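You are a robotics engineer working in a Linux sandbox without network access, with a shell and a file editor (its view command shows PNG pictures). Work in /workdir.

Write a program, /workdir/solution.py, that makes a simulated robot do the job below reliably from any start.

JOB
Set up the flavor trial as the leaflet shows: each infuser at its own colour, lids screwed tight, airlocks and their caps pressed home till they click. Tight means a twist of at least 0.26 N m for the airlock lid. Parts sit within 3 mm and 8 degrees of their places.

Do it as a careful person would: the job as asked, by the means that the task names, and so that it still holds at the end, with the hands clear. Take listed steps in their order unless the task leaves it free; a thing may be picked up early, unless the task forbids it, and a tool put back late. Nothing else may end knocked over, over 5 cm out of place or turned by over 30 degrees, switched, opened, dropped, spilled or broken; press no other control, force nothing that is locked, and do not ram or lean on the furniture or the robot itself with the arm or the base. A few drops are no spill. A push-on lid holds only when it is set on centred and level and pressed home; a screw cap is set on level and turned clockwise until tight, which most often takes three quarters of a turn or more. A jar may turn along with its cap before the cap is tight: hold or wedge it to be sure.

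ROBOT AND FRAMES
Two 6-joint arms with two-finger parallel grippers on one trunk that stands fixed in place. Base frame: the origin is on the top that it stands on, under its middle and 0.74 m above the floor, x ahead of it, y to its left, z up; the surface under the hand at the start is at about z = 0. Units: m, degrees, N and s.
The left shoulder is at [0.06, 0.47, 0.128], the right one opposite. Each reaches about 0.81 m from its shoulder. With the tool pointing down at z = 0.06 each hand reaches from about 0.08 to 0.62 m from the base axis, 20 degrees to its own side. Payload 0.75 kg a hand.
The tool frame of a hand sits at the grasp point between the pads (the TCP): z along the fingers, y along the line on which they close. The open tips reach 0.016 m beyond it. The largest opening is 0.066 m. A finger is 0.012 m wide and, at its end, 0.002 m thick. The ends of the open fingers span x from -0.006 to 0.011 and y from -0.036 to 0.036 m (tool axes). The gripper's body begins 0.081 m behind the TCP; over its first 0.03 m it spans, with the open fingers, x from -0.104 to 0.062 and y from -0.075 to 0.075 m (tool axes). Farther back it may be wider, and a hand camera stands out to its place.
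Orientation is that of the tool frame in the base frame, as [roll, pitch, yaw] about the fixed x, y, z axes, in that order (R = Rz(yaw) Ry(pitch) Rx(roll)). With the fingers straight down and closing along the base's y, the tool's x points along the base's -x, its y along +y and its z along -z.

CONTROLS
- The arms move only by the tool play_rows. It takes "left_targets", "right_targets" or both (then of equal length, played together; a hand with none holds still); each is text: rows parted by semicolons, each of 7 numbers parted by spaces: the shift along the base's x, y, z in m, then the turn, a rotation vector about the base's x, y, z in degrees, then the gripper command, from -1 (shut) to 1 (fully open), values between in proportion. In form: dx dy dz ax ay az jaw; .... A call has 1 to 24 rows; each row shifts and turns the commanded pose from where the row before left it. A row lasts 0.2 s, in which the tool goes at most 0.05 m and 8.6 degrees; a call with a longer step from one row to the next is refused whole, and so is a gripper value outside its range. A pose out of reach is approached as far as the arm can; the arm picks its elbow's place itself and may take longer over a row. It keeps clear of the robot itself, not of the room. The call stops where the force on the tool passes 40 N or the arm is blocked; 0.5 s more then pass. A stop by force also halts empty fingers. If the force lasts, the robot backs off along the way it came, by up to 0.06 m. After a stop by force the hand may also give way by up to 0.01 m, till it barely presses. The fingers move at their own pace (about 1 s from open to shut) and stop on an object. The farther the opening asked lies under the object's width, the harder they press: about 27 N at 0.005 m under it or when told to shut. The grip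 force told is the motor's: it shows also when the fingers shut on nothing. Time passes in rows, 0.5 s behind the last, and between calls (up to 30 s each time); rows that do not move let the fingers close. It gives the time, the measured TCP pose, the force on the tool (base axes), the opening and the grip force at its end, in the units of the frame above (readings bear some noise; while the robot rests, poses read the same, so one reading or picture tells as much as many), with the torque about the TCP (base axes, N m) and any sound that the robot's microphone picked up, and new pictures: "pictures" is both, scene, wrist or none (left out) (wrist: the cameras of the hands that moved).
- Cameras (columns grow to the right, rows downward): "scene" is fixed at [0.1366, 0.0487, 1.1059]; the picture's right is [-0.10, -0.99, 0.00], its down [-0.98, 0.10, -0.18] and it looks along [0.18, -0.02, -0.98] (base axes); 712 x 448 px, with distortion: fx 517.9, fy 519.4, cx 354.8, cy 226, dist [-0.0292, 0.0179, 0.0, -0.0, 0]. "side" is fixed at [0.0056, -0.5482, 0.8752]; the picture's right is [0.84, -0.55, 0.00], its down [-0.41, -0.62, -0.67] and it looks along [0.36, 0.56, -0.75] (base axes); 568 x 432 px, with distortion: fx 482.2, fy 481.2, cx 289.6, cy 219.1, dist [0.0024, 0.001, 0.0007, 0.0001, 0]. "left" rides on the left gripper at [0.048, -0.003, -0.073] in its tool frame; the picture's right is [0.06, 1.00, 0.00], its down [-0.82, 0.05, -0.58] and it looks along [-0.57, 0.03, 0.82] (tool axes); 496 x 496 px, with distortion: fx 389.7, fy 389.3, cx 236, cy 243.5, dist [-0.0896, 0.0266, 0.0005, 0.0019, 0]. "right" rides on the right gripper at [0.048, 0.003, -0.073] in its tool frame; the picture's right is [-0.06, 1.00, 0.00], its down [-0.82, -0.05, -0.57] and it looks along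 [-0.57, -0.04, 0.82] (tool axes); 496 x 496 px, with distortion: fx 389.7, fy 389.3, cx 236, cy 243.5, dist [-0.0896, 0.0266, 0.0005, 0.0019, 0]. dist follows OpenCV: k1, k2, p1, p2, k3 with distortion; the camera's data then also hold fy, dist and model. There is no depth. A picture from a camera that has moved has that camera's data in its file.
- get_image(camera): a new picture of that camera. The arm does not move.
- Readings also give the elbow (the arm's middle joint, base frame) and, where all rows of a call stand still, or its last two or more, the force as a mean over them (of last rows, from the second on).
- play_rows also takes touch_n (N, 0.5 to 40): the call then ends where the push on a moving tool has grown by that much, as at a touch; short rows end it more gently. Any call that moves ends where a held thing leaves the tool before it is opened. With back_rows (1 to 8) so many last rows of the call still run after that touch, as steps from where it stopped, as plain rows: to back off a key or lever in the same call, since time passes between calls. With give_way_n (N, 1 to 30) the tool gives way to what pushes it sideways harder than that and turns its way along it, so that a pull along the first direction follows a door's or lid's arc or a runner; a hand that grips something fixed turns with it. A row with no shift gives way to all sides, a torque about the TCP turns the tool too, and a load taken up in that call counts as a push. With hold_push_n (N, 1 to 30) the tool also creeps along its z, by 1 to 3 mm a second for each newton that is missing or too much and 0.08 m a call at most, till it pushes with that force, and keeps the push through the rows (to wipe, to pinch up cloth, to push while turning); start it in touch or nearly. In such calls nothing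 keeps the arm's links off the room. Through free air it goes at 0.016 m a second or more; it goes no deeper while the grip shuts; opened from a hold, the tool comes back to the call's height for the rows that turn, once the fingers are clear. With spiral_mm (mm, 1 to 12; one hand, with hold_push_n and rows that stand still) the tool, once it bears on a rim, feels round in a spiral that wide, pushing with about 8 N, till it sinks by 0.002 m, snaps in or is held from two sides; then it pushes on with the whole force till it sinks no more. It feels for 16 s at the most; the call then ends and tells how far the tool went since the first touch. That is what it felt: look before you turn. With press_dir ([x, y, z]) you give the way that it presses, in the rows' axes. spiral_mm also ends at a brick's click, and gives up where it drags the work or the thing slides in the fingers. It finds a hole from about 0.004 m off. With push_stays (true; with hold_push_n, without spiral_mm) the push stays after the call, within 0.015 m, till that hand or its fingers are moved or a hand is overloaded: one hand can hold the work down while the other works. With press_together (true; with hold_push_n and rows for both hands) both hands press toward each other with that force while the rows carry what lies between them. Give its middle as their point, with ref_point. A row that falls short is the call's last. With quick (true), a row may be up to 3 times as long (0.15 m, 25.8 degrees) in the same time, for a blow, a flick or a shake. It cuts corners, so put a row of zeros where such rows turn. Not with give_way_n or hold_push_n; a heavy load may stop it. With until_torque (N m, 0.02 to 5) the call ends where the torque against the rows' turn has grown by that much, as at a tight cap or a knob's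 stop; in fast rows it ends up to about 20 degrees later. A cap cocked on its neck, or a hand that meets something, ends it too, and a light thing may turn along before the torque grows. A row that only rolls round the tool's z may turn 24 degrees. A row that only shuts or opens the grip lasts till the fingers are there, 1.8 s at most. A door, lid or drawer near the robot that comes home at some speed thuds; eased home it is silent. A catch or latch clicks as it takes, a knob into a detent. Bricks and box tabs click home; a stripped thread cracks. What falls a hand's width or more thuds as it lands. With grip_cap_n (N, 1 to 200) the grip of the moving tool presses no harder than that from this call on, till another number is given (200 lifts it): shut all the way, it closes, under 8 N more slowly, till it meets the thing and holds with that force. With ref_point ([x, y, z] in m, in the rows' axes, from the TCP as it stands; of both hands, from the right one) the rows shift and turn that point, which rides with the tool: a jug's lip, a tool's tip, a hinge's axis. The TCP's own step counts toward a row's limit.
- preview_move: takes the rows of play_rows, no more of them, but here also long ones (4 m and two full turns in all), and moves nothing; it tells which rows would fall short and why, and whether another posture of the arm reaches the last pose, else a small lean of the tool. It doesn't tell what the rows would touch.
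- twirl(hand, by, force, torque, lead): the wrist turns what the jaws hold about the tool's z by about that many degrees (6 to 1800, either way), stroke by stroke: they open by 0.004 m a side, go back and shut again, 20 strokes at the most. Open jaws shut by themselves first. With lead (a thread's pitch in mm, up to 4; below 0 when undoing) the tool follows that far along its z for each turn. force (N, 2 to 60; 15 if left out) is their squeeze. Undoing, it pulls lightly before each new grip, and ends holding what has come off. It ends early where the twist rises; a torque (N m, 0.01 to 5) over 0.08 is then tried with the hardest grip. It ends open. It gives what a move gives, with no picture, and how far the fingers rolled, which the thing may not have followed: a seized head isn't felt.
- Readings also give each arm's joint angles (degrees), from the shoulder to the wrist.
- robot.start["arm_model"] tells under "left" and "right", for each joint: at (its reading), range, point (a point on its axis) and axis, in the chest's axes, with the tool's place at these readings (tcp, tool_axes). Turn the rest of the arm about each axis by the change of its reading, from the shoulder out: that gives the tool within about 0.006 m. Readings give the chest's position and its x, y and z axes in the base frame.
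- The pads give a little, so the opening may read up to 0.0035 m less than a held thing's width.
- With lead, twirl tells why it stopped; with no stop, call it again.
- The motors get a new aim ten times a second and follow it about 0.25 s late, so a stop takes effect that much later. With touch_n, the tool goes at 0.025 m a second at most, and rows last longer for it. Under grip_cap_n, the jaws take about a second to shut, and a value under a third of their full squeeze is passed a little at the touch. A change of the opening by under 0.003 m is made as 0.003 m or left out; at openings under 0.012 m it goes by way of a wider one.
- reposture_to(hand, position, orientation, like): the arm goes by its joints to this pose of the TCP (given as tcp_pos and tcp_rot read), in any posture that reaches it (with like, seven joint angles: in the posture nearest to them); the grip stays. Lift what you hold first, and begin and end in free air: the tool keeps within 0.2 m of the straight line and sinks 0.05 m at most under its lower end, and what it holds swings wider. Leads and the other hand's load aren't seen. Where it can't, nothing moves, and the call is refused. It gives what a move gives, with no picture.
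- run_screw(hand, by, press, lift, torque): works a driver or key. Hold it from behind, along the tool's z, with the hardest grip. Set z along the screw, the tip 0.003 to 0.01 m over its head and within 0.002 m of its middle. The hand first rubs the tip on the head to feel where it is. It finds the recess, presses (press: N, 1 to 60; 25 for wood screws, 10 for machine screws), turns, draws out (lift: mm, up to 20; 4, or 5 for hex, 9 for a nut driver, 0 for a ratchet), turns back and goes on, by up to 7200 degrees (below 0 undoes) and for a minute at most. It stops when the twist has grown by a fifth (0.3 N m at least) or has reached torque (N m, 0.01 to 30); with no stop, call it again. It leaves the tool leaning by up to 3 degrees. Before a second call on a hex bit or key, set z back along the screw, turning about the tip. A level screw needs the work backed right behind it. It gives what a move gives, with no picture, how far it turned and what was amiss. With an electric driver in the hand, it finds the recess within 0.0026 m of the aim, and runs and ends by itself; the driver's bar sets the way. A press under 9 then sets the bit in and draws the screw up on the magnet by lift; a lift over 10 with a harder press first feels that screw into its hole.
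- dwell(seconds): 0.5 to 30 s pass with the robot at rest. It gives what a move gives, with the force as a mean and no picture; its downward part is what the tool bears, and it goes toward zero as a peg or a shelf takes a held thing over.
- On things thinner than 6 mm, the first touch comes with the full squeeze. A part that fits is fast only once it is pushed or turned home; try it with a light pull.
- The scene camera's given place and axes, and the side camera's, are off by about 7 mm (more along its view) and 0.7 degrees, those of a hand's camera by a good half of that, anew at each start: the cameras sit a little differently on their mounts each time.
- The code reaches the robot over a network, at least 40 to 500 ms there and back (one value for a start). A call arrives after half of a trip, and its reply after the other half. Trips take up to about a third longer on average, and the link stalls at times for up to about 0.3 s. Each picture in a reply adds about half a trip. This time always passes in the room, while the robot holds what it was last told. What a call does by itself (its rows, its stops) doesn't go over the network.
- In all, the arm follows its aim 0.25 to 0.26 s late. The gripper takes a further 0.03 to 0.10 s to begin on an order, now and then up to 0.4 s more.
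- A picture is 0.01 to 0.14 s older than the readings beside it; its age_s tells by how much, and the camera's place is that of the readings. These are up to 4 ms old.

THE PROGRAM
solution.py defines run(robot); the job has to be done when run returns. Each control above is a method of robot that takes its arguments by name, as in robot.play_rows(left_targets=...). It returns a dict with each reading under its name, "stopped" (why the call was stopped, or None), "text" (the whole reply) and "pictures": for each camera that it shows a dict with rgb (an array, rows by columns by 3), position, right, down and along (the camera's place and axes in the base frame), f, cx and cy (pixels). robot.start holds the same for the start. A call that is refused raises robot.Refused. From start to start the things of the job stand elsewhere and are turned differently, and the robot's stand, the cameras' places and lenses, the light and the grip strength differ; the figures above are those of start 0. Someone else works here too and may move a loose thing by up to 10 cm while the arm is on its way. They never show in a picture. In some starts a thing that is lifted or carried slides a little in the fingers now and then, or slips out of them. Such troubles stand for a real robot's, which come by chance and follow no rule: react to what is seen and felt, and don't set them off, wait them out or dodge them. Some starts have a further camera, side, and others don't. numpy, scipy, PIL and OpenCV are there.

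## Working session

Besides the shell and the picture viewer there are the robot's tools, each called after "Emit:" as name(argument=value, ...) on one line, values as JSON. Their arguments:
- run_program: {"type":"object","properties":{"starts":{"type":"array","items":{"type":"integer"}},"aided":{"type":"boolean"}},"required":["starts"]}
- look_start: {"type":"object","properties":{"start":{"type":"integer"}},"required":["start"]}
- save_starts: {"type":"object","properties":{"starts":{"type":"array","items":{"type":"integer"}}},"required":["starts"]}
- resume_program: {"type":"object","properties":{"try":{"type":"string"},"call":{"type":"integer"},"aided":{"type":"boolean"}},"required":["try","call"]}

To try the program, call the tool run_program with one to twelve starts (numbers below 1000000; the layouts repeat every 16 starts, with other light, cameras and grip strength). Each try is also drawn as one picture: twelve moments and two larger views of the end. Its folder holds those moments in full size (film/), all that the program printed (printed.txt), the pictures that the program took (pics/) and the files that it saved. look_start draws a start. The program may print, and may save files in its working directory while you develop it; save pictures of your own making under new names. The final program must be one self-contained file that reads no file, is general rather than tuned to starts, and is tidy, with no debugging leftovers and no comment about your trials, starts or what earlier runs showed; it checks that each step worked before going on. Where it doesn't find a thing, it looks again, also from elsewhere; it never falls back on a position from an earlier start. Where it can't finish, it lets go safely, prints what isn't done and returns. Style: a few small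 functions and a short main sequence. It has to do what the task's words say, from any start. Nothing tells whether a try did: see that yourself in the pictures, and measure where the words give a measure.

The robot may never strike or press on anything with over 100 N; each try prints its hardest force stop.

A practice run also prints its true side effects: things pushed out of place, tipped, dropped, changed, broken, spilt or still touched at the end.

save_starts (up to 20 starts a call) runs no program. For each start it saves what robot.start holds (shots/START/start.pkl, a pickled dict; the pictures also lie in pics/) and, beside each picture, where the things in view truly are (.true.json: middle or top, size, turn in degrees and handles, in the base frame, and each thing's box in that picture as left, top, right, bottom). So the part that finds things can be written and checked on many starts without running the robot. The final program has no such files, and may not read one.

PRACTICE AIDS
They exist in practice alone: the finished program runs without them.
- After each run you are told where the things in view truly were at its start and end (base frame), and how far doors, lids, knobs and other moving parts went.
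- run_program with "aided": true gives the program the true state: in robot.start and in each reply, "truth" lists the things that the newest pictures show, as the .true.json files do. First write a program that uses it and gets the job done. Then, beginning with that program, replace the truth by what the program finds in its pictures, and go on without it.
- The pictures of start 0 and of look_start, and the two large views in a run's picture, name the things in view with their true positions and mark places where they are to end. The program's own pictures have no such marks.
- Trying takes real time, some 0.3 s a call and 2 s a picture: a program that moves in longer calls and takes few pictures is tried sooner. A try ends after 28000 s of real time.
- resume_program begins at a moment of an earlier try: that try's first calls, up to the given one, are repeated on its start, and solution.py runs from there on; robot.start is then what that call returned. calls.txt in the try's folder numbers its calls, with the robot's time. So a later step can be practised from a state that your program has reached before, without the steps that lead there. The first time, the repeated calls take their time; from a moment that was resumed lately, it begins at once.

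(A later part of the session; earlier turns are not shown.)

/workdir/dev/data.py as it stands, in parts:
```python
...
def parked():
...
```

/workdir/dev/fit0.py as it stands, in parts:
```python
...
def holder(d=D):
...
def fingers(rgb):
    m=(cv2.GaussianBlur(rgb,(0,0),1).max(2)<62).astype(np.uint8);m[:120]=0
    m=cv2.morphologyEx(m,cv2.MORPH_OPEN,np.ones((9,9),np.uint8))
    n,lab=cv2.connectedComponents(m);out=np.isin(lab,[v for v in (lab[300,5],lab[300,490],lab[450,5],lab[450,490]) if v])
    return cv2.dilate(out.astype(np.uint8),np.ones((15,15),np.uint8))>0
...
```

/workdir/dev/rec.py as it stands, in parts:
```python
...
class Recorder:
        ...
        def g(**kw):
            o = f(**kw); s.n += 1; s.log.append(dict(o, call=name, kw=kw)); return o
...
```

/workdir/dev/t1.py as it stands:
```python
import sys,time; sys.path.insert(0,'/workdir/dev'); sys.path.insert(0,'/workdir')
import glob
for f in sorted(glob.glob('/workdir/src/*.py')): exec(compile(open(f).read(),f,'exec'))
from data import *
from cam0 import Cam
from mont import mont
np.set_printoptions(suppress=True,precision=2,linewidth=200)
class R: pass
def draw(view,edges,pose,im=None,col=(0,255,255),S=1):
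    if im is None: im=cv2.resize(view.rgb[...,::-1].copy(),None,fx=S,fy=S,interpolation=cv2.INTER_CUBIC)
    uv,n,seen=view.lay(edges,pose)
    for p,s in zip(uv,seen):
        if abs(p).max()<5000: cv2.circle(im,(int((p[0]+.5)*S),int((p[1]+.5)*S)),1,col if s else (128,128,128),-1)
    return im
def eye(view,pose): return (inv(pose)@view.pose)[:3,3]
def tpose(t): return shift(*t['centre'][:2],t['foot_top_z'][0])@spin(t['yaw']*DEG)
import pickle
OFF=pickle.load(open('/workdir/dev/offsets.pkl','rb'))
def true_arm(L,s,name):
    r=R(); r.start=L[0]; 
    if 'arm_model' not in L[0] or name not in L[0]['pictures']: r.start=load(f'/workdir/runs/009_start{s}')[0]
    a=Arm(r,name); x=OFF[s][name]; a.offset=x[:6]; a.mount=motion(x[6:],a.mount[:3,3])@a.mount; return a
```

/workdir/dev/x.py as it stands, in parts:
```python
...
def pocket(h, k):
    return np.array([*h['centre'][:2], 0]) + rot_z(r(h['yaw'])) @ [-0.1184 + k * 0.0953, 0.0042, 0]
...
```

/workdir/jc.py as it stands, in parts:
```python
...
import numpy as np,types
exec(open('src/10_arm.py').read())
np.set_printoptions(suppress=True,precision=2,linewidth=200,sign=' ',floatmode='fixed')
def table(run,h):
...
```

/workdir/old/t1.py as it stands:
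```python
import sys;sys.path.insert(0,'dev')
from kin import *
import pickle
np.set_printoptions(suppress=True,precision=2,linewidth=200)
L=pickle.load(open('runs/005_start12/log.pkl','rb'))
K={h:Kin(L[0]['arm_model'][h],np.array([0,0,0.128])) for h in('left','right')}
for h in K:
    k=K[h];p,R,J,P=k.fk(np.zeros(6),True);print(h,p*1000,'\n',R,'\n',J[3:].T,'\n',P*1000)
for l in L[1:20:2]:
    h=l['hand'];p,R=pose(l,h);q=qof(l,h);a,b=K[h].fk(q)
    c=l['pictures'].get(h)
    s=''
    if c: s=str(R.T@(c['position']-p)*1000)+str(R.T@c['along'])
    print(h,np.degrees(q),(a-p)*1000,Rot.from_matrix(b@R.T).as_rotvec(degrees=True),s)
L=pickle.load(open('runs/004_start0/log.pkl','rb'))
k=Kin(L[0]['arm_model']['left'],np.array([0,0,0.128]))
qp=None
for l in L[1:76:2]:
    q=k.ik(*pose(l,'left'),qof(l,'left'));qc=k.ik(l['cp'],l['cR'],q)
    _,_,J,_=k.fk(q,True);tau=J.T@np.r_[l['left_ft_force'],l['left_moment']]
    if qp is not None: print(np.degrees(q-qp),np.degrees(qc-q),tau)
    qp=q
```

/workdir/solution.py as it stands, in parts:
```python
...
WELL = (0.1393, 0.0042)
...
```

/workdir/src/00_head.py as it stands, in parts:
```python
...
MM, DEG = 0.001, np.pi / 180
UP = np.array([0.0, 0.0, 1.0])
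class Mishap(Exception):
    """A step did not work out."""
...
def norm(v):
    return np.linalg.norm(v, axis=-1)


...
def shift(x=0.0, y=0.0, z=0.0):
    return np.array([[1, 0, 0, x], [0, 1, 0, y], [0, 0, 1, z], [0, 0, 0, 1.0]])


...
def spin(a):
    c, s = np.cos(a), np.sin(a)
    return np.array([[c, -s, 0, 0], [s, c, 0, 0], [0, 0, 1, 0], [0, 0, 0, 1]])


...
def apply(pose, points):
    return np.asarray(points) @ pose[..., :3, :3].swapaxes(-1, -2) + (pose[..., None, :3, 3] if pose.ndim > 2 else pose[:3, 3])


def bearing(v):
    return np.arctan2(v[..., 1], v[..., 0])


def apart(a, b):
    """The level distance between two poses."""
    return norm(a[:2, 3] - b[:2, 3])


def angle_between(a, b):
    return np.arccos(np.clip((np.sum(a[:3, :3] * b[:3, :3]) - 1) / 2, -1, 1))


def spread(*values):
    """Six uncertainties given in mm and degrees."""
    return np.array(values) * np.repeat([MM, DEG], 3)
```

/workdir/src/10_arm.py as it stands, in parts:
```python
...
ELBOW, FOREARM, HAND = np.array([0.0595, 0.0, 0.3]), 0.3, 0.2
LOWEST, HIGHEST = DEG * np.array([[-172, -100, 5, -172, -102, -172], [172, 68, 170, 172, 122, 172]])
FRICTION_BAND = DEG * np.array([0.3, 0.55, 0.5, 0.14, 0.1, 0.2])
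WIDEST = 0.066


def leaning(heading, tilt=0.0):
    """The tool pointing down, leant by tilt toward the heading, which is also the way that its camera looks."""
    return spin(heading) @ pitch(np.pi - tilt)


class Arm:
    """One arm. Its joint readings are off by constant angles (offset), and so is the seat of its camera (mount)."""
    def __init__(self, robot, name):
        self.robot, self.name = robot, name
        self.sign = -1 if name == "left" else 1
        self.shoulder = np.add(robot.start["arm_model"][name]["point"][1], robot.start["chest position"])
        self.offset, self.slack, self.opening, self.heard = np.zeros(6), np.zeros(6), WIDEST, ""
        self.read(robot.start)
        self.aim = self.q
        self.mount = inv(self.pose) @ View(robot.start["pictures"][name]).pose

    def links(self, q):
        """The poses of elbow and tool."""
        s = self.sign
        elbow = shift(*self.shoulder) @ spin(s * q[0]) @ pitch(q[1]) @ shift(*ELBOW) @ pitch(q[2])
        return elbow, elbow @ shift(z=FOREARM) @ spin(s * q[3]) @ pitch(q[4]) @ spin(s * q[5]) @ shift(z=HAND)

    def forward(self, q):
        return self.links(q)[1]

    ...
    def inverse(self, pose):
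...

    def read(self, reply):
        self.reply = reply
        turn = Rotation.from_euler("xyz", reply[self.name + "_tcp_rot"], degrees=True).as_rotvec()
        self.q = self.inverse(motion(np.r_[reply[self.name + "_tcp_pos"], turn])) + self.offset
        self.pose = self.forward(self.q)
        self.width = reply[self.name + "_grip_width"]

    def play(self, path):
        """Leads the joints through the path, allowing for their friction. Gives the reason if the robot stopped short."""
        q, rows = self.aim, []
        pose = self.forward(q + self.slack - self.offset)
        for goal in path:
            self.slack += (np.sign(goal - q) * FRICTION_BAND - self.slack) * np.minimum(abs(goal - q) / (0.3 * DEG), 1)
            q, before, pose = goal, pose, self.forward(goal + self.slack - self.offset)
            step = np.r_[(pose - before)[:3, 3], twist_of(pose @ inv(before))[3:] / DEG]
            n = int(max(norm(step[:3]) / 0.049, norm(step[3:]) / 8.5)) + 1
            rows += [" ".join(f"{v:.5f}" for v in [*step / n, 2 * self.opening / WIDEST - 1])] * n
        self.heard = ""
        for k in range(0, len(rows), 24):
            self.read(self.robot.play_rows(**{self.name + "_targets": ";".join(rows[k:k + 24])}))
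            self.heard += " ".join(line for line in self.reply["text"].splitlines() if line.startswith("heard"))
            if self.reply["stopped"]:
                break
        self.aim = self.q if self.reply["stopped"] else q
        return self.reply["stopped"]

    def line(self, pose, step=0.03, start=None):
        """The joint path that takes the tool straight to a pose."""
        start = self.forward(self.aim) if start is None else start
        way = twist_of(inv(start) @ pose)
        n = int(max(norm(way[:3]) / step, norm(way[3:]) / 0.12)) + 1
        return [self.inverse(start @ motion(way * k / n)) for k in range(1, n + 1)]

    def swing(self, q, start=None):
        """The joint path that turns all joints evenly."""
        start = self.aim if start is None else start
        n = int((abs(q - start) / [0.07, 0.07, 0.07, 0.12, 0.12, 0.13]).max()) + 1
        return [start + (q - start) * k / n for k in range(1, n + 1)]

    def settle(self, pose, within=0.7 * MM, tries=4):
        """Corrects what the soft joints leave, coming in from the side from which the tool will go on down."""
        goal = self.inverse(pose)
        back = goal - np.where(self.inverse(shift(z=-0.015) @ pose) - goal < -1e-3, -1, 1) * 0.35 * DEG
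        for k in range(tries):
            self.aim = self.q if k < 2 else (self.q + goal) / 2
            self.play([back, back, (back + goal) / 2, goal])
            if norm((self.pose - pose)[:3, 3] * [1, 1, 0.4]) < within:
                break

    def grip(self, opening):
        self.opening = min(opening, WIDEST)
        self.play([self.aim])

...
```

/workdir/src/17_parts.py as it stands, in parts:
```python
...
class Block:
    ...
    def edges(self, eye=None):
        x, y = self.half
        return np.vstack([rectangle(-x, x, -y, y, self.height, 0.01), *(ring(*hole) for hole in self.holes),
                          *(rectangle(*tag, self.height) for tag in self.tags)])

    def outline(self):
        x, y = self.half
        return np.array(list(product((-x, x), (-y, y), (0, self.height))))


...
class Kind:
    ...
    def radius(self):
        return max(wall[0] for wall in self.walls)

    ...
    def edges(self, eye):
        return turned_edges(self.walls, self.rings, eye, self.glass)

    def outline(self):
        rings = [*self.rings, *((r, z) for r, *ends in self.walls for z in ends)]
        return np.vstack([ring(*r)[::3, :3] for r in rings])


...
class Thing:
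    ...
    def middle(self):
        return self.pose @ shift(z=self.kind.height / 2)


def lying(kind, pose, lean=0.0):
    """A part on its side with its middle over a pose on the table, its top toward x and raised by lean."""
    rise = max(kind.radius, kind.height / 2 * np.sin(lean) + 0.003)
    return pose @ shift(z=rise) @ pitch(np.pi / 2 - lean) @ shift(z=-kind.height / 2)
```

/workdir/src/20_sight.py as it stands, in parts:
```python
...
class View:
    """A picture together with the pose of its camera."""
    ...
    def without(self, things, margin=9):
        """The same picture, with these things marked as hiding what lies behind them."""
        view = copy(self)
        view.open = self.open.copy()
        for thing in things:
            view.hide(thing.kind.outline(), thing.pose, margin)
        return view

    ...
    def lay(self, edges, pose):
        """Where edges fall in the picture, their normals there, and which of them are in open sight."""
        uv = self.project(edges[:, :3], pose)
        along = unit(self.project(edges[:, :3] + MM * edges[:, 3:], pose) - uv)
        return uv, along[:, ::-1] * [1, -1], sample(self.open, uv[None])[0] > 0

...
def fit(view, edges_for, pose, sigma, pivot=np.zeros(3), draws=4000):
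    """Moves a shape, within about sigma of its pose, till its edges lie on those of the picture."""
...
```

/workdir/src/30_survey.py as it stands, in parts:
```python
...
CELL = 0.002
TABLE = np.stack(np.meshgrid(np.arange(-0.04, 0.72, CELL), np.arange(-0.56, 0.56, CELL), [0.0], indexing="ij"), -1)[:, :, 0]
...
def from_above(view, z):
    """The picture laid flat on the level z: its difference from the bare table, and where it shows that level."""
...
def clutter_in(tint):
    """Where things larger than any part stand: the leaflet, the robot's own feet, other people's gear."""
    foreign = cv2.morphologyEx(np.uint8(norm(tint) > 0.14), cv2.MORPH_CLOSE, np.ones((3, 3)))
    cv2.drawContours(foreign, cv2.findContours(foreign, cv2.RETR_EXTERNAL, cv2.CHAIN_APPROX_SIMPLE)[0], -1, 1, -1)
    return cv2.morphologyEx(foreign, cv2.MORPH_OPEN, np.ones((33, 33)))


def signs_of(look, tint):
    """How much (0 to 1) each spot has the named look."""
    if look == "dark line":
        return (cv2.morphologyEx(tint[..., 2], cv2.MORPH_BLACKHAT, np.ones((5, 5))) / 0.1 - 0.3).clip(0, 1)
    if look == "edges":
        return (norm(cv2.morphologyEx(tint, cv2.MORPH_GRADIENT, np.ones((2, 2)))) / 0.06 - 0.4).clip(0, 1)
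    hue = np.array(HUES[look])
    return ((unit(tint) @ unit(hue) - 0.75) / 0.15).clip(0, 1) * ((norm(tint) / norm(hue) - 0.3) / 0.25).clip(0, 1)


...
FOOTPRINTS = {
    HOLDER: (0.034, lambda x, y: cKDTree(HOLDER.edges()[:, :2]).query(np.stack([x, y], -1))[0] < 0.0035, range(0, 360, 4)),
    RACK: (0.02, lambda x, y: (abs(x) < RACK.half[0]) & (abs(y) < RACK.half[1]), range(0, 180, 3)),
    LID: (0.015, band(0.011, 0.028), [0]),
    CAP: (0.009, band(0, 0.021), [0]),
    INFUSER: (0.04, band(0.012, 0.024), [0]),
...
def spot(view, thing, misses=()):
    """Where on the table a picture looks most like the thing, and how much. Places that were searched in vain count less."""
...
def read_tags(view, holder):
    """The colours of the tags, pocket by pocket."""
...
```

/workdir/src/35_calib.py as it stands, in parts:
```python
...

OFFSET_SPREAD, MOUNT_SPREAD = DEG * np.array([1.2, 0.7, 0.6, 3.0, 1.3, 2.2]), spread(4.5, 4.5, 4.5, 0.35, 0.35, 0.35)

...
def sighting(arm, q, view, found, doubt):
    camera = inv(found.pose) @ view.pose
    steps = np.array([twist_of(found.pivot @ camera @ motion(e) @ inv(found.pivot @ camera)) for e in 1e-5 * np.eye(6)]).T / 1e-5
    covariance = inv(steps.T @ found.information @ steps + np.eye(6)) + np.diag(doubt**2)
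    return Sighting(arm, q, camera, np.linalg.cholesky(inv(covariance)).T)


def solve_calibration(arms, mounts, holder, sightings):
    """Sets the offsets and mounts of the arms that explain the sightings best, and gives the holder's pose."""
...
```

View /workdir/v/a.png

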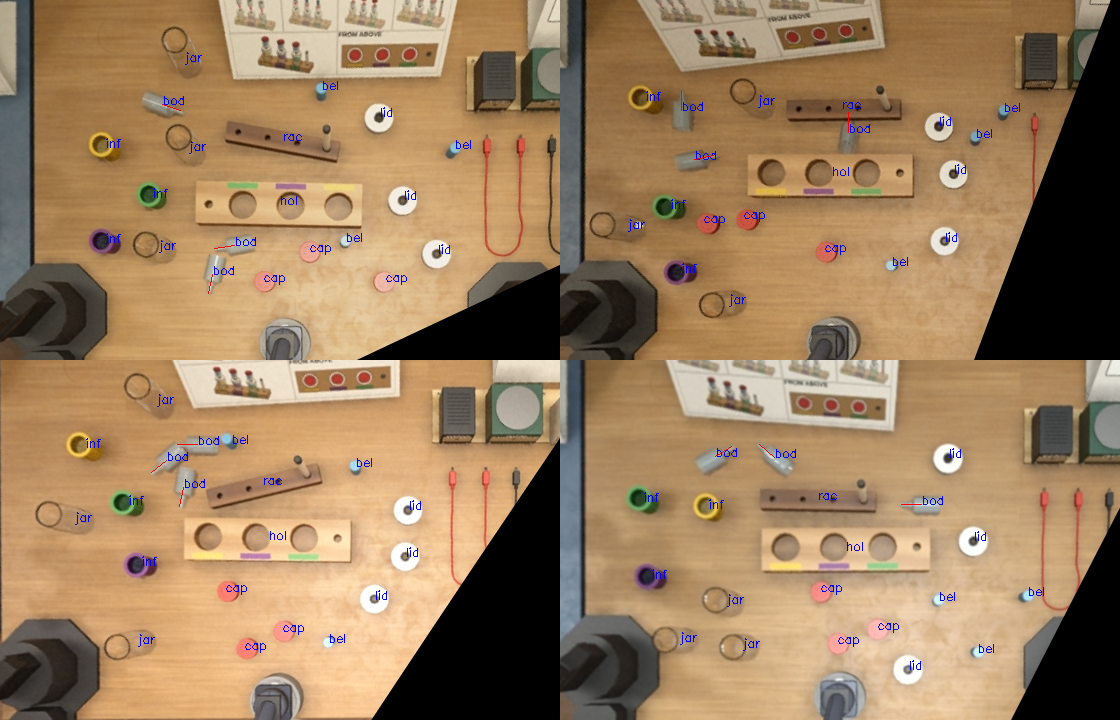

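```bash
cd /workdir; python3 - <<'E'
s=open('src/10_arm.py').read()
s=s.replace('''WIDEST = 0.066

''','''STIFFNESS = np.array([200, 230, 240, 80, 80, 80])
WIDEST, PAD = 0.066, 0.003


def box(x0, x1, y, z0, z1):
    """Balls (x, y, z, radius) that fill a box."""
    return [(*p, 0.005) for p in product(*(np.linspace(a, b, int((b - a) / 0.024) + 2) for a, b in ((x0, x1), (-y, y), (z0, z1))))]


BULK = np.array(box(-0.027, 0.027, 0.075, -0.11, -0.06) + box(0.03, 0.062, 0.02, -0.1, -0.066) + box(-0.12, -0.03, 0.03, -0.13, -0.081)
                + [(0, 0, z, 0.045) for z in (-0.14, -0.18, -0.22)])
FINGER = np.array([(x, y, z, 0) for z in np.linspace(0.015, -0.057, 10) for y in (0, 0.0086 - 0.44 * z) for x in
                   np.linspace(np.interp(z, [-0.057, 0.015], [-0.03, -0.0025]), np.interp(z, [-0.055, -0.04, 0.015], [0.028, 0.017, 0.008]), 3)])

''')
s=s.replace('''        self.read(robot.start)
        self.aim = self.q
''','''        self.held, self.grasp, self.parked = None, None, False
        self.read(robot.start)
        self.aim = self.q
''')
s=s.replace('''    def read(self, reply):
''','''    def strain(self, pose):
        """What it costs to work at a pose: nothing while the joints are far from their limits."""
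        q, span = self.inverse(pose), self.span(pose)
        limits = np.maximum(LOWEST - q, q - HIGHEST)
        if span > 0.598 or limits.max() > 0 or q[4] < 12 * DEG:
            return np.inf
        return (excess(limits, -12 * DEG, 5 * DEG).sum() + excess(span, 0.565, 0.018) + excess(-span, -0.26, 0.03)
                + excess(-q[4], -30 * DEG, 10 * DEG) + excess(abs(q[3]), 20 * DEG, 70 * DEG))

    def balls(self, pose, opening, load=None):
        """Middles and radii of balls that stand for forearm and hand, and for a load given by its outline in the tool frame."""
        finger = FINGER + [0, opening / 2, 0, 0]
        balls = np.vstack([BULK, finger, finger * [1, -1, 1, 1], np.zeros((0, 4)) if load is None else np.c_[load, 0 * load[:, 0]]])
        forearm = np.linspace(self.links(self.inverse(pose))[0][:3, 3], pose[:3, 3] - HAND * pose[:3, 2], 7)
        return np.vstack([apply(pose, balls[:, :3]), forearm]), np.r_[balls[:, 3], [0.045] * 7]

    def raised(self, pose, level):
        """The pose lifted to a level, and drawn in toward the shoulder where it would be out of reach there."""
        pose = shift(z=max(level - pose[2, 3], 0)) @ pose
        wrist = pose[:3, 3] - HAND * pose[:3, 2] - self.shoulder
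        return shift(*wrist[:2] * min(np.sqrt(0.597**2 - wrist[2]**2) / norm(wrist[:2]) - 1, 0)) @ pose

    def leaning_on(self, force):
        """How far the joints have to be led beyond their place to bear on something with a force."""
        return np.array([(self.forward(self.q + e) - self.pose)[:3, 3] @ force for e in 1e-5 * np.eye(6)]) / 1e-5 / STIFFNESS

    def read(self, reply):
''')
s=s.replace('''        self.heard = ""
        for k''','''        self.heard, self.parked = "", False
        for k''')
s=s.replace('''    def line(self, pose, step=0.03, start=None):''','''    def go(self, path):
        if self.play(path):
            raise Mishap(f"the {self.name} arm was stopped: {self.reply['stopped']}")

    def line(self, pose, step=0.03, start=None):''')
s=s.replace('''            self.play([back, back, (back + goal) / 2, goal])''','''            self.go([back, back, (back + goal) / 2, goal])''')
open('src/10_arm.py','w').write(s)
s=open('src/00_head.py').read()
s=s.replace('''def spread(*values):''','''def excess(value, easy, step):
    return (np.maximum(value - easy, 0) / step)**2


def spread(*values):''')
open('src/00_head.py','w').write(s)
s=open('src/35_calib.py').read()
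s+='''def calibrate(bench):
    """Shows each hand's camera its own fingers and the holder from many sides, to learn where the hand truly is."""
    arms, mounts, guess, sightings = bench.arms, [arm.mount for arm in bench.arms], bench.holder.pose, []

    def learn(arm, q, view, found, doubt):
        if found.match > 0.35 and found.seen > 0.3:
            sightings.append(sighting(arm, q, view, found, doubt))
            bench.holder.pose = solve_calibration(arms, mounts, guess, sightings)
            for each in arms:
                each.read(each.reply)
                each.aim = each.q

    for arm in arms:
        for k, (x, y, z, heading, tilt) in enumerate(CALIBRATION_VIEWS):
            bench.travel(arm, shift(guess[0, 3] + x, guess[1, 3] - arm.sign * y, z) @ leaning(arm.sign * heading * DEG, tilt * DEG))
            view = arm.view()
            if k == 0:
                bare = View(view.picture, arm.mount)
                learn(arm, None, bare, fit(bare, finger_edges, np.eye(4), MOUNT_SPREAD, arm.mount[:3, 3]), spread(0.3, 0.3, 0.5, 0.2, 0.2, 0.2))
                view = arm.view(view.picture)
            sigma = spread(7, 7, 5, 2.5, 2.5, 2.5) if sum(s.arm is arm for s in sightings) < 3 else spread(5, 5, 4, 1.2, 1.2, 1.2)
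            found = fit(view, HOLDER.edges, bench.holder.pose, sigma, (inv(bench.holder.pose) @ arm.pose @ shift(z=-0.15))[:3, 3])
            learn(arm, arm.q - arm.offset, view, found, spread(0.7, 0.7, 0.7, 0.12, 0.12, 0.12))
        if sum(s.arm is arm for s in sightings) < 4:
            raise Mishap(f"the {arm.name} hand's camera does not find the holder")
    bench.camera_error = shift(*(bench.holder.pose - guess)[:2, 3])


'''
s=s.replace('''OFFSET_SPREAD, MOUNT_SPREAD =''','''# From the holder: ahead, toward the arm's own side, up; then heading and tilt in degrees.
CALIBRATION_VIEWS = [(-0.08, 0.3, 0.22, 50, 0), (-0.03, 0.17, 0.2, 85, 0), (-0.12, 0.1, 0.2, 0, 0), (-0.08, 0.05, 0.17, 50, 15),
                     (-0.02, 0.08, 0.2, 120, -5), (-0.13, 0, 0.17, 10, 10), (-0.2, 0.25, 0.2, 70, 0)]
OFFSET_SPREAD, MOUNT_SPREAD =''')
open('src/35_calib.py','w').write(s)
E
cat > src/33_bench.py <<'E'
# ---------------------------------------------------------------- the bench

class Bench:
    """What is known of the table: the things of the job, and all else that the arms must keep clear of."""

    def __init__(self, robot):
        self.robot, self.arms = robot, [Arm(robot, "left"), Arm(robot, "right")]
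        self.holder, self.rack, self.thermometer = Thing(HOLDER, "edges"), Thing(RACK, "brown"), Thing(THERMOMETER, "black")
        looks = {LID: ["white"] * 3, CAP: ["red"] * 3, INFUSER: FLAVOURS, BODY: ["white"] * 3, BELL: ["blue"] * 3, JAR: ["dark line"] * 3}
        self.parts = [Thing(kind, look) for kind in looks for look in looks[kind]] + [self.thermometer]
        self.camera_error, self.clutter, self.tags, self.misses = np.eye(4), None, None, []

    def things(self):
        held = [arm.held for arm in self.arms]
        return [thing for thing in [self.holder, self.rack, *self.parts] if thing.pose is not None and thing not in held]

    def stack(self, slot):
        return [part for part in self.parts if part.slot == slot and slot is not None]

    def place(self, kind, slot):
        return shift(*apply(self.holder.pose, [*SLOTS[slot], kind.seat]))

    def survey(self):
        """Finds the holder, the rack and the loose parts with the fixed camera."""
        for arm in self.arms:
            self.park(arm)
        view = View(self.robot.get_image(camera="scene")["pictures"]["scene"])
        view.pose = self.camera_error @ view.pose
        view = view.without([part for part in self.parts if part.slot is not None], 3)
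        for block in (self.holder, self.rack):
            if block.pose is None:
                block.pose = fit(view, block.kind.edges, spot(view, block)[1], spread(4, 4, 0.1, 0.01, 0.01, 2)).pose
            self.tags = self.tags or read_tags(view, block.pose)
            view = view.without([block], 3)
        for part in self.parts:
            if part.slot is None and part.kind in FOOTPRINTS:
                part.pose = spot(view, part, [pose for kind, pose in self.misses if kind is part.kind])[1]
                view = view.without([part], 2)
        clutter = clutter_in(from_above(view, 0)[0])
        self.clutter = CELL * (cv2.distanceTransform(clutter, cv2.DIST_L2, 5) - cv2.distanceTransform(1 - clutter, cv2.DIST_L2, 5))

    def solids(self, ignore=()):
        """The obstacles as upright boxes with round corners: from the base frame to theirs, then half sizes and corner radius."""
        solids = [(thing.middle(), *thing.kind.half, thing.kind.height / 2, thing.kind.radius) for thing in self.things() if thing not in ignore]
        solids += [(shift(-0.01), 0, 0, 1.0, 0.035), (shift(), 0.04, 0.04, 0.03, 0.005)]
        if self.thermometer.pose is None:
            solids.append((self.rack.pose, *RACK.half, 0.135, 0))
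        return inv([s[0] for s in solids]), np.array([s[1:] for s in solids])

    def room(self, balls, solids, floor=0.0):
        """The least distance from any of the balls to an obstacle or to the level of the floor."""
        (points, radii), (frames, sizes) = balls, solids
        beyond = abs(apply(frames, points)) - sizes[:, None, :3]
        side = box_distance(beyond[..., 0], beyond[..., 1]) - sizes[:, None, 3]
        inward = cv2.remap(self.clutter, np.float32((points[None, :, 1::-1] - TABLE[0, 0, 1::-1]) / CELL), None, cv2.INTER_LINEAR,
                           borderMode=cv2.BORDER_REPLICATE)[0]
        z = points[:, 2]
        clutter = np.max([-inward, (z - 0.05 - 2 * inward) / np.sqrt(5), z - 0.3], 0)
        return (np.min([box_distance(side, beyond[..., 2]).min(0), clutter, z - floor], 0) - radii).min()

    def park(self, arm):
        if not arm.parked:
            outward = -arm.sign * np.pi / 4
            up = arm.raised(arm.pose, 0.3)
            rest = shift(*arm.shoulder[:2]) @ spin(outward) @ shift(0.26, 0, 0.33) @ leaning(0)
            arm.play(arm.line(up) + arm.swing(arm.inverse(rest), arm.inverse(up)))
            arm.aim, arm.parked = arm.q, True

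    def travel(self, arm, goal):
        """Brings the tool to a pose: up, across at the lowest level that keeps clear, and down."""
        self.park(self.arms[arm is self.arms[0]])
        load = None if arm.held is None else apply(inv(arm.grasp), arm.held.kind.outline())
        solids, above, ways = self.solids(), shift(z=0.015) @ goal, []
        for level in np.arange(0.04, 0.35, 0.025):
            up, over = arm.raised(arm.pose, level), arm.raised(above, level)
            across = arm.swing(arm.inverse(over), arm.inverse(up))
            room = min(self.room(arm.balls(arm.forward(q), arm.opening, load), solids) for q in [arm.inverse(up), *across])
            ways.append((room - 0.02 * level, arm.line(up) + across + arm.line(arm.raised(above, 0), start=over)))
            if room > 0.025:
                break
        arm.go(max(ways, key=lambda way: way[0])[1])
        arm.aim = arm.q
        arm.go(arm.line(goal))

    def glance(self, point, distance=0.33):
        """A wide view of a point on the table, from the nearer hand."""
        arm = min(self.arms, key=lambda arm: norm(point - arm.shoulder))
        self.travel(arm, arm.raised(shift(*point) @ spin(bearing(point - arm.shoulder)) @ shift(0.048 - 0.57 * distance) @ leaning(0), 0.82 * distance))
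        return arm.view()

    def find_thermometer(self):
        """It stands in one end of the rack."""
        view = self.glance(self.rack.pose[:3, 3])
        self.refine(view, [self.rack])
        found = max((fit(view, THERMOMETER.edges, shift(*apply(self.rack.pose, [x, 0, 0.003])), spread(3, 3, 1.5, 1, 1, 0.1))
                     for x in (-0.0895, 0.0895)), key=lambda f: f.match)
        if found.match < THERMOMETER.least:
            raise Mishap("the thermometer is not in its rack")
        self.thermometer.pose = found.pose

    def refine(self, view, things):
        """Betters the poses of things that happen to be in plain sight."""
        for thing in things:
            if view.lay(thing.kind.edges((inv(thing.pose) @ view.pose)[:3, 3]), thing.pose)[2].mean() > 0.4:
                found = refit(view, thing, thing.pose, 4, draws=1500)
                if found.match > thing.kind.least + 0.15 and found.seen > 0.4:
                    thing.pose = found.pose

    def examine(self, view, part, reach=8):
        """Measures a loose part and its neighbours from close by."""
        found = refit(view, part, part.pose, reach)
        if found.match < part.kind.least or found.seen < 0.4:
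            self.misses.append((part.kind, part.middle()))
            part.pose = None
            raise Mishap(f"the {part.kind.name} is not where it was")
        part.pose = found.pose
        near = [t for t in self.things() if t is not part and t.slot is None and apart(t.middle(), part.middle()) < 0.09 + t.kind.half[0]]
        self.refine(view.without([part]), near)


def box_distance(a, b):
    return np.hypot(np.maximum(a, 0), np.maximum(b, 0)) + np.minimum(np.maximum(a, b), 0)


def refit(view, thing, pose, reach, draws=4000):
    """Fits a thing that rests on something, within about reach mm of a pose."""
    kind = thing.kind
    if kind in (HOLDER, RACK):
        sigma = spread(reach, reach, 1.5, 0.1, 0.1, reach / 4)
    else:
        sigma = spread(reach, reach, 2, 0.3, 0.3, 0.01) if pose[2, 2] > 0.9 else spread(2, reach, reach, reach, 3, 0.01)
    return fit(view, kind.edges, pose, sigma, UP * kind.height / 2, draws)


E
cat > src/45_plan.py <<'E'
# ---------------------------------------------------------------- choosing how to take and put

STANDOFF = 0.055
TURNS = DEG * np.arange(0, 360, 10)
# How far the hand may lean from a part's axis (degrees), and what that costs.
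STANDING_TILTS = {0: 0, -12: 0.2, 12: 0.4, -24: 1, 24: 1.5, -36: 3, 36: 3.5, 46: 6}
LYING_TILTS = {-42: 0, -55: 1, -70: 3, -90: 6, 55: 4, 70: 6}
DETOUR = 6.0


@dataclass
class Move:
    cost: float
    part: Thing
    slot: int
    arm: Arm = None
    take: np.ndarray = None    # the tool's pose at the part
    opening: float = WIDEST
    turn: float = None         # the turn about its axis with which the part is put in; None if it needs a stop on the table first


def grasp_of(kind, tilt, hold=None):
    """The tool's pose in the frame of a part that it holds."""
    return shift(z=hold or kind.hold) @ leaning(0, tilt * DEG) @ shift(-PAD, 0, -kind.depth)


def opening_for(kind, gap=0.008):
    return min(2 * (kind.radius + gap), WIDEST)


def peek_pose(kind, grasp, seat):
    """A pose of the tool from which its camera sees past the held part to that part's place."""
    gap, eye = 0.018, (grasp @ shift(0.048, 0, -0.073))[:3, 3]
    if kind not in GOES_ON:
        return shift(z=kind.entry - kind.seat + gap) @ seat @ grasp
    shadow = max(eye[0] + (r - eye[0]) * (eye[2] + gap) / (eye[2] - z) for r, z in kind.rings)
    return seat @ shift(-shadow - GOES_ON[kind].radius, 0, kind.entry - kind.seat + gap) @ grasp


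def work_cost(bench, arm, poses, opening, solids, bound=np.inf):
    """What it costs to be at each of these poses: strain of the arm and want of room."""
    cost = max(arm.strain(pose) for pose in poses)
    if cost >= bound:
        return np.inf
    return cost + excess(-min(bench.room(arm.balls(pose, opening), solids, -0.009) for pose in poses), -0.012, 0.004)


def best_turn(bench, arm, poses_at, opening, solids, turns=TURNS):
    """The cheapest turn about a part's axis, and its cost. Staying as the hand is now has a small advantage."""
    best = np.inf, None
    for turn in turns:
        poses = poses_at(turn)
        change = min(angle_between(poses[0], arm.pose) / (8 * DEG), 1) * 0.8 + 0.2 * abs(arm.inverse(poses[0])[5]) / np.pi
        best = min(best, (change + work_cost(bench, arm, poses, opening, solids, best[0] - change), turn), key=lambda option: option[0])
    return best


def plan(bench, part, slot, direct=False):
    """The best way to take a part that is meant for a slot."""
    kind, moves = part.kind, [Move(np.inf, part, slot)]
    around_part, around_place = bench.solids([part, *bench.stack(part.slot)]), bench.solids([part, *bench.stack(slot)])
    tilts = LYING_TILTS if part.pose[2, 2] < 0.9 else STANDING_TILTS
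    for (tilt, awkward), arm in product(tilts.items(), bench.arms):
        grasp = grasp_of(kind, tilt)
        if awkward > min(move.cost for move in moves):
            continue
        takes = []
        for opening, cramped in {opening_for(kind, 0.0045): 1.5, opening_for(kind): 0}.items():
            cost, turn = best_turn(bench, arm, lambda t: [part.pose @ spin(t) @ grasp @ shift(z=-z) for z in (0, STANDOFF / 2, STANDOFF)], opening, around_part)
            takes.append((cost + cramped + awkward, opening, turn))
        cost, opening, turn = min(takes)
        if cost < np.inf:
            take = part.pose @ spin(turn) @ grasp
            put_cost, put_turn = plan_put(bench, arm, kind, grasp, slot, around_place)
            moves.append(Move(cost + put_cost, part, slot, arm, take, opening, put_turn))
            if not direct and kind is not THERMOMETER:
                moves.append(Move(cost - 0.7 * awkward + DETOUR + 1, part, slot, arm, take, opening))
    return min(moves, key=lambda move: move.cost)


def plan_put(bench, arm, kind, grasp, slot, solids):
    def poses_at(turn):
        seat = bench.place(kind, slot) @ spin(turn)
        tool = shift(z=kind.release - kind.seat) @ seat @ grasp
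        return [tool, tool @ shift(z=-STANDOFF), peek_pose(kind, grasp, seat)]

    return best_turn(bench, arm, poses_at, opening_for(kind), solids)


def plan_stop(bench, arm, slot):
    """Where on the table to put the held part down so that it is easy to take on to its slot: the part's pose."""
    part, solids = arm.held, bench.solids()
    spots = [np.array([x, y, 0.02]) for x in np.arange(0.1, 0.52, 0.02) for y in np.arange(-0.24, 0.25, 0.02)]
    rooms = np.array([min(bench.room((p[None], np.zeros(1)), solids, -1), 0.075) - 0.1 * abs(p[1]) for p in spots])
    options = []
    for _ in range(4):
        at = spots[rooms.argmax()]
        rooms[norm(spots - at) < 0.06] = -1
        spot_pose = shift(*at[:2])
        for rest in [lying(BODY, spot_pose @ spin(a)) for a in TURNS[::3]] if part.kind is BODY else [spot_pose]:
            cost, turn = best_turn(bench, arm, lambda t: [rest @ spin(t) @ arm.grasp @ shift(z=-z) for z in (0, STANDOFF)],
                                   opening_for(part.kind), solids, TURNS[::18] if part.kind is BODY else TURNS)
            if cost < min([6, *(option[0] for option in options)]) or not options and cost < np.inf:
                options.append((cost + plan(bench, Thing(part.kind, part.look, rest), slot, direct=True).cost, rest @ spin(turn)))
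    if not options:
        raise Mishap(f"there is no room to put the {part.kind.name} down")
    return min(options, key=lambda option: option[0])[1]


def next_move(bench, kind):
    """Pairs the loose parts of a kind with their slots, and gives the easiest of these moves."""
    loose = sorted((part for part in bench.parts if part.kind is kind and part.slot is None), key=lambda part: part.middle()[1, 3])
    free = [slot for slot in ([WELL] if kind is THERMOMETER else range(WELL)) if all(part.kind is not kind for part in bench.stack(slot))]
    slots = [bench.tags.index(part.look) for part in loose] if kind is INFUSER else sorted(free, key=lambda slot: bench.place(kind, slot)[1, 3])
    move = min((plan(bench, part, slot) for part, slot in zip(loose, slots)), key=lambda move: move.cost - (move.slot == 1))
    if move.arm is None:
        raise Mishap(f"the {kind.name} is out of reach")
    return move


E
cat > src/50_skills.py <<'E'
# ---------------------------------------------------------------- taking and putting

def pick_up(bench, move):
    """Looks at the part from close by till the plan holds, closes on it and checks the grip. Gives the final plan."""
    part, kind = move.part, move.part.kind
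    for _ in range(4):
        arm = move.arm
        arm.opening = move.opening
        bench.travel(arm, move.take @ shift(z=-STANDOFF))
        bench.examine(arm.view(), part)
        move = plan(bench, part, move.slot)
        if move.arm is arm and apart(arm.pose, move.take @ shift(z=-STANDOFF)) < 0.015 and angle_between(arm.pose, move.take) < 12 * DEG:
            break
    else:
        raise Mishap(f"no way to take the {kind.name} was found")
    arm.opening = move.opening
    reach_in(arm, move.take, 0.02 + kind.height - kind.hold - kind.depth)
    before = part.middle()
    bench.examine(arm.view(), part, 3)
    if apart(part.middle(), before) > 0.004:
        raise Mishap(f"the {kind.name} has moved")
    arm.grip(0)
    arm.held, arm.grasp, part.slot = part, inv(part.pose) @ arm.pose, None
    check_grip(arm)
    arm.grasp = untwisted(arm.grasp)
    return move


def reach_in(arm, pose, run_up):
    """Brings the open fingers round a part, along their own direction."""
    before = pose @ shift(z=-run_up)
    arm.aim = arm.q
    arm.go(arm.line(before))
    arm.settle(before, 1.2 * MM)
    arm.go(arm.line(pose, 0.01))
    if (inv(pose) @ arm.pose)[2, 3] < -0.005:
        raise Mishap("the fingers came down on something")


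def untwisted(grasp):
    """The same grasp with the round part turned about its axis so that the fingers close along its y."""
    return spin(np.pi / 2 - bearing(grasp[:3, 1])) @ grasp


def check_grip(arm):
    kind = arm.held.kind
    if not -0.0055 < arm.width - 2 * kind.radius < 0.002:
        raise Mishap(f"the {kind.name} is not between the fingers as it should be")


def see_held(arm, view):
    """Measures how the part lies in the fingers."""
    part, kind = arm.held, arm.held.kind
    check_grip(arm)
    for slide in (2, 6):
        found = fit(view, kind.edges, arm.pose @ inv(arm.grasp), spread(slide, 1, slide, 1, 1.5 * slide, 0.01), UP * kind.hold)
        if found.match > kind.least:
            part.pose, arm.grasp = found.pose, untwisted(inv(found.pose) @ arm.pose)
            return
    raise Mishap(f"the {kind.name} is not seen in the fingers")


def see_place(bench, view, kind, slot):
    """Measures where a part of this kind has to go: its pose when it is home."""
    seated = [part for part in bench.parts if part.slot is not None]
    at = np.array([*SLOTS[slot], HOLDER.height])
    found = fit(view.without(seated), HOLDER.edges, bench.holder.pose, spread(3, 3, 1.5, 0.2, 0.2, 0.7), at)
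    place = shift(*apply(found.pose, [*SLOTS[slot], kind.seat]))
    if found.match < HOLDER.least or found.seen < 0.12:
        place = bench.place(kind, slot)
        if kind not in GOES_ON:
            raise Mishap("the holder is not where it was")
    else:
        bench.holder.pose = shift(*found.pose[:2, 3]) @ spin(bearing(found.pose[:3, 0]))
    if kind not in GOES_ON:
        return place
    base = next(part for part in bench.stack(slot) if part.kind is GOES_ON[kind])
    found = see_in_stack(view, base.kind, shift(z=base.kind.seat - kind.seat) @ place, 0.8)
    if found.match < base.kind.least or found.seen < 0.4:
        raise Mishap(f"the {base.kind.name} is not seen in its place")
    base.pose = found.pose
    return shift(z=kind.seat - kind.entry) @ shift(*apply(found.pose, [0, 0, kind.entry - base.kind.seat]))


def see_in_stack(view, kind, pose, rise):
    """Fits a part of a stack, which may have rocked in its pocket."""
    return fit(view, kind.edges, pose, spread(1.5, 1.5, rise, 1.5, 1.5, 0.01), UP * (0.03 - kind.seat))


def put_in(bench, arm, slot, turn):
    """Lines the held part up with its place by sight and lowers it; where it meets a rim, it is lifted and lined up again."""
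    part, kind = arm.held, arm.held.kind
    for _ in range(4):
        bench.travel(arm, peek_pose(kind, arm.grasp, bench.place(kind, slot) @ spin(turn)))
        view = arm.view()
        see_held(arm, view)
        seat = see_place(bench, view.without([part], 5), kind, slot)
        if lower(arm, seat @ spin(turn) @ arm.grasp, kind):
            break
    else:
        raise Mishap(f"the {kind.name} does not go in")
    let_go(arm)
    part.slot, part.pose = slot, seat
    check_seat(arm.view(), part)


def lower(arm, seated, kind):
    """Takes the held part down through the entry of its place in short steps. Tells whether it went in."""
    def at(height):
        return shift(z=height - kind.seat) @ seated

    arm.aim = arm.q
    arm.go(arm.line(at(kind.entry + 0.012)))
    arm.settle(at(kind.entry + 0.004))
    end = kind.release - 0.002
    for height in np.linspace(kind.entry, end, int((kind.entry - end) / 0.005) + 2):
        arm.go(arm.line(at(height), 0.003))
        lag = (arm.pose - at(height))[2, 3]
        if lag > 0.004:
            break
    return height + lag < kind.release + 0.0035


def let_go(arm):
    """Eases off, opens and draws back along the fingers."""
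    arm.play([arm.q])
    arm.grip(opening_for(arm.held.kind))
    arm.held = None
    arm.go(arm.line(arm.pose @ shift(z=-STANDOFF)))


def check_seat(view, part):
    kind, seat = part.kind, part.pose
    found = see_in_stack(view, kind, shift(z=0.002) @ seat, 3)
    if found.match < kind.least:
        part.slot = part.pose = None
        raise Mishap(f"the {kind.name} did not stay in its place")
    part.pose, part.done = found.pose, kind not in FASTENINGS


def set_down(bench, arm, slot):
    """Puts the held part on the table."""
    part, rest = arm.held, plan_stop(bench, arm, slot)
    bench.travel(arm, shift(z=0.025) @ rest @ arm.grasp)
    see_held(arm, arm.view())
    arm.settle(shift(z=0.01) @ rest @ arm.grasp, 0.002)
    arm.go(arm.line(shift(z=-0.001) @ rest @ arm.grasp, 0.004))
    part.pose = rest
    let_go(arm)


# ---------------------------------------------------------------- screwing and pressing

def stand_over(bench, part, grasp, opening, roll=None):
    """Brings an upright hand over a part of a stack and looks at it. Gives the arm and the part's pose, taken as upright."""
    solids, place = bench.solids(bench.stack(part.slot)), bench.place(part.kind, part.slot)
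    options = [(*best_turn(bench, arm, lambda t: [place @ spin(t) @ grasp], opening, solids), arm) for arm in bench.arms]
    _, turn, arm = min(options, key=lambda option: option[0] + 10 * option[2].span(place @ grasp))
    if roll is not None:
        turn += arm.sign * arm.inverse(place @ spin(turn) @ grasp)[5] - roll
    arm.opening = max(opening, 0.05)
    bench.travel(arm, arm.raised(place @ spin(turn) @ grasp, place[2, 3] + part.kind.height + 0.04))
    part.pose = place
    check_seat(arm.view(), part)
    return arm, shift(*apply(part.pose, UP * grasp[2, 3])) @ shift(z=-grasp[2, 3]) @ spin(turn)


def screw_down(bench, lid):
    """Turns the lid clockwise in long strokes till it holds back, then tightens it while pressing the jar into its pocket."""
    grasp = shift(z=0.017) @ leaning(0)
    for _ in range(5):
        arm, pose = stand_over(bench, lid, grasp, WIDEST, -155 * DEG)
        reach_in(arm, pose @ grasp, 0.02)
        arm.grip(0)
        arm.held, arm.grasp = lid, grasp
        check_grip(arm)
        twists = []
        while arm.sign * arm.q[5] < 120 * DEG and max(twists, default=0) < 0.27:
            twists.append(twist(arm, pose, 35 * DEG, 5 * -UP))
        for lean in (0, 2, 4) if max(twists) >= 0.27 else ():
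            if arm.sign * arm.q[5] < 150 * DEG and not lid.done:
                lid.done = twist(arm, pose, 15 * DEG, 14 * -UP + lean * bench.holder.pose[:3, 0]) > 0.47
        let_go(arm)
        if lid.done:
            return
    raise Mishap("the lid does not get tight")


def twist(arm, centre, angle, force):
    """Turns the wrist clockwise over a centre while bearing on it with a force. Gives the twist that the wrist then feels."""
    q = arm.inverse(shift(*centre[:2, 3], arm.pose[2, 3]) @ leaning(bearing(-arm.pose[:3, 0]))) + arm.leaning_on(force)
    q[5] = arm.aim[5]
    arm.go([q] + arm.swing(q + [0, 0, 0, 0, 0, arm.sign * angle], q))
    return arm.reply[arm.name + "_moment"][2]


def press_home(bench, part):
    """Presses straight down, harder and harder, till the part snaps in. A body takes the fingers as a wedge in its mouth."""
    opening, sunk = (0.014, 0.016) if part.kind is BODY else (0.012, 0)
    grasp = shift(z=part.kind.height - sunk) @ leaning(0) @ shift(-PAD, 0, -0.015)
    arm, pose = stand_over(bench, part, grasp, opening)
    arm.opening = opening
    arm.aim = arm.q
    arm.go(arm.line(shift(z=sunk + 0.012) @ pose @ grasp))
    arm.settle(shift(z=sunk + 0.004) @ pose @ grasp)
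    arm.go(arm.line(pose @ grasp, 0.004))
    for force in range(8, 50, 5):
        q = arm.inverse(shift(z=(arm.pose - pose @ grasp)[2, 3]) @ pose @ grasp)
        stopped = arm.play([q + arm.leaning_on(force * -UP)] * 2)
        part.done = "snap" in arm.heard or "click" in arm.heard
        if part.done or stopped:
            break
    arm.play([arm.q])
    arm.go(arm.line(shift(z=sunk + 0.02) @ arm.pose))
    if not part.done:
        raise Mishap(f"the {part.kind.name} did not click")


FASTENINGS = {LID: screw_down, BODY: press_home, CAP: press_home}


E
cat > src/90_main.py <<'E'
# ---------------------------------------------------------------- the job

def advance(bench, kind):
    """Does the next thing that is left to do for the parts of a kind."""
    parts = [part for part in bench.parts if part.kind is kind and not part.done]
    for part in parts:
        if part.slot is not None:
            return FASTENINGS[kind](bench, part)
    if any(part.pose is None for part in parts):
        bench.find_thermometer() if kind is THERMOMETER else bench.survey()
    move = pick_up(bench, next_move(bench, kind))
    if move.turn is None:
        set_down(bench, move.arm, move.slot)
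    else:
        put_in(bench, move.arm, move.slot, move.turn)


def recover(bench):
    """Frees the hands after a mishap."""
    for arm in bench.arms:
        if arm.held and arm.held.slot is None and abs(arm.width - 2 * arm.held.kind.radius) < 0.006:
            set_down(bench, arm, 1)
        elif arm.held:
            if arm.held.slot is None:
                arm.held.pose = None
            let_go(arm)
        elif not arm.parked:
            arm.play([arm.q])
            arm.play(arm.line(arm.pose @ shift(z=-0.03)))


def prepare(bench):
    bench.survey()
    calibrate(bench)
    bench.rack.pose = None
    bench.survey()
    bench.find_thermometer()


def run(robot):
    bench, mishaps = Bench(robot), 0
    prepare(bench)
    for kind in ORDER:
        while mishaps < 12 and not all(part.done for part in bench.parts if part.kind is kind):
            try:
                advance(bench, kind)
            except Mishap as mishap:
                print("Trying again:", mishap)
                mishaps += 1
                recover(bench)
    for arm in bench.arms:
        bench.park(arm)
    undone = [part.kind.name for part in bench.parts if not part.done]
    print("Not done: " + ", ".join(undone) if undone else "The flavor trial is set up.")
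E
cat > dev/t12.py <<'E'
exec(open('/workdir/dev/t1.py').read())
D=parked()
class Fake:
    def __init__(s,d): s.start=d['log'][0]; s.d=d
    def get_image(s,camera): return {'pictures':s.d['pics']}
Bench.park=lambda s,a:None
for s in map(int,sys.argv[1:]):
    b=Bench(Fake(D[s])); b.survey(); b.thermometer.pose=min((shift(*apply(b.rack.pose,[x,0,.003])) for x in(-.0895,.0895)),key=lambda p:p[1,3]); t0=time.time(); line=[]
    for kind in ORDER:
        line.append(kind.name.split()[-1][:4])
        for n in range(6):
            if all(p.slot is not None for p in b.parts if p.kind is kind): break
            m=next_move(b,kind); g=untwisted(inv(m.part.pose)@m.take); tilt=np.arctan2(g[0,2],-g[2,2])/DEG
            line.append('%s%d:%.0f/%.0f%s'%(m.arm.name[0],m.slot,tilt,m.cost,'*' if m.turn is None else ''))
            if m.turn is None:
                m.arm.held,m.arm.grasp=m.part,g; m.part.pose=plan_stop(b,m.arm,m.slot); m.arm.held=None
            else: m.part.slot=m.slot; m.part.pose=b.place(kind,m.slot)
    print(s,' '.join(line),'t%.0f'%(time.time()-t0),flush=True)
E
python3 dev/t12.py 16
```

```text
16 jar l1:0/0 l0:0/0 r2:0/0 infu l1:0/0 l0:0/0 l2:12/2 lid r2:0/0 r1:24/3 r0:36/6 body l0:-55/4 r2:-42/5 l1:-55/7 bell l1:12/2 r2:12/2 l0:36/5 cap l1:0/2 l0:0/1 r2:12/2 ther r3:12/2 t15
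```

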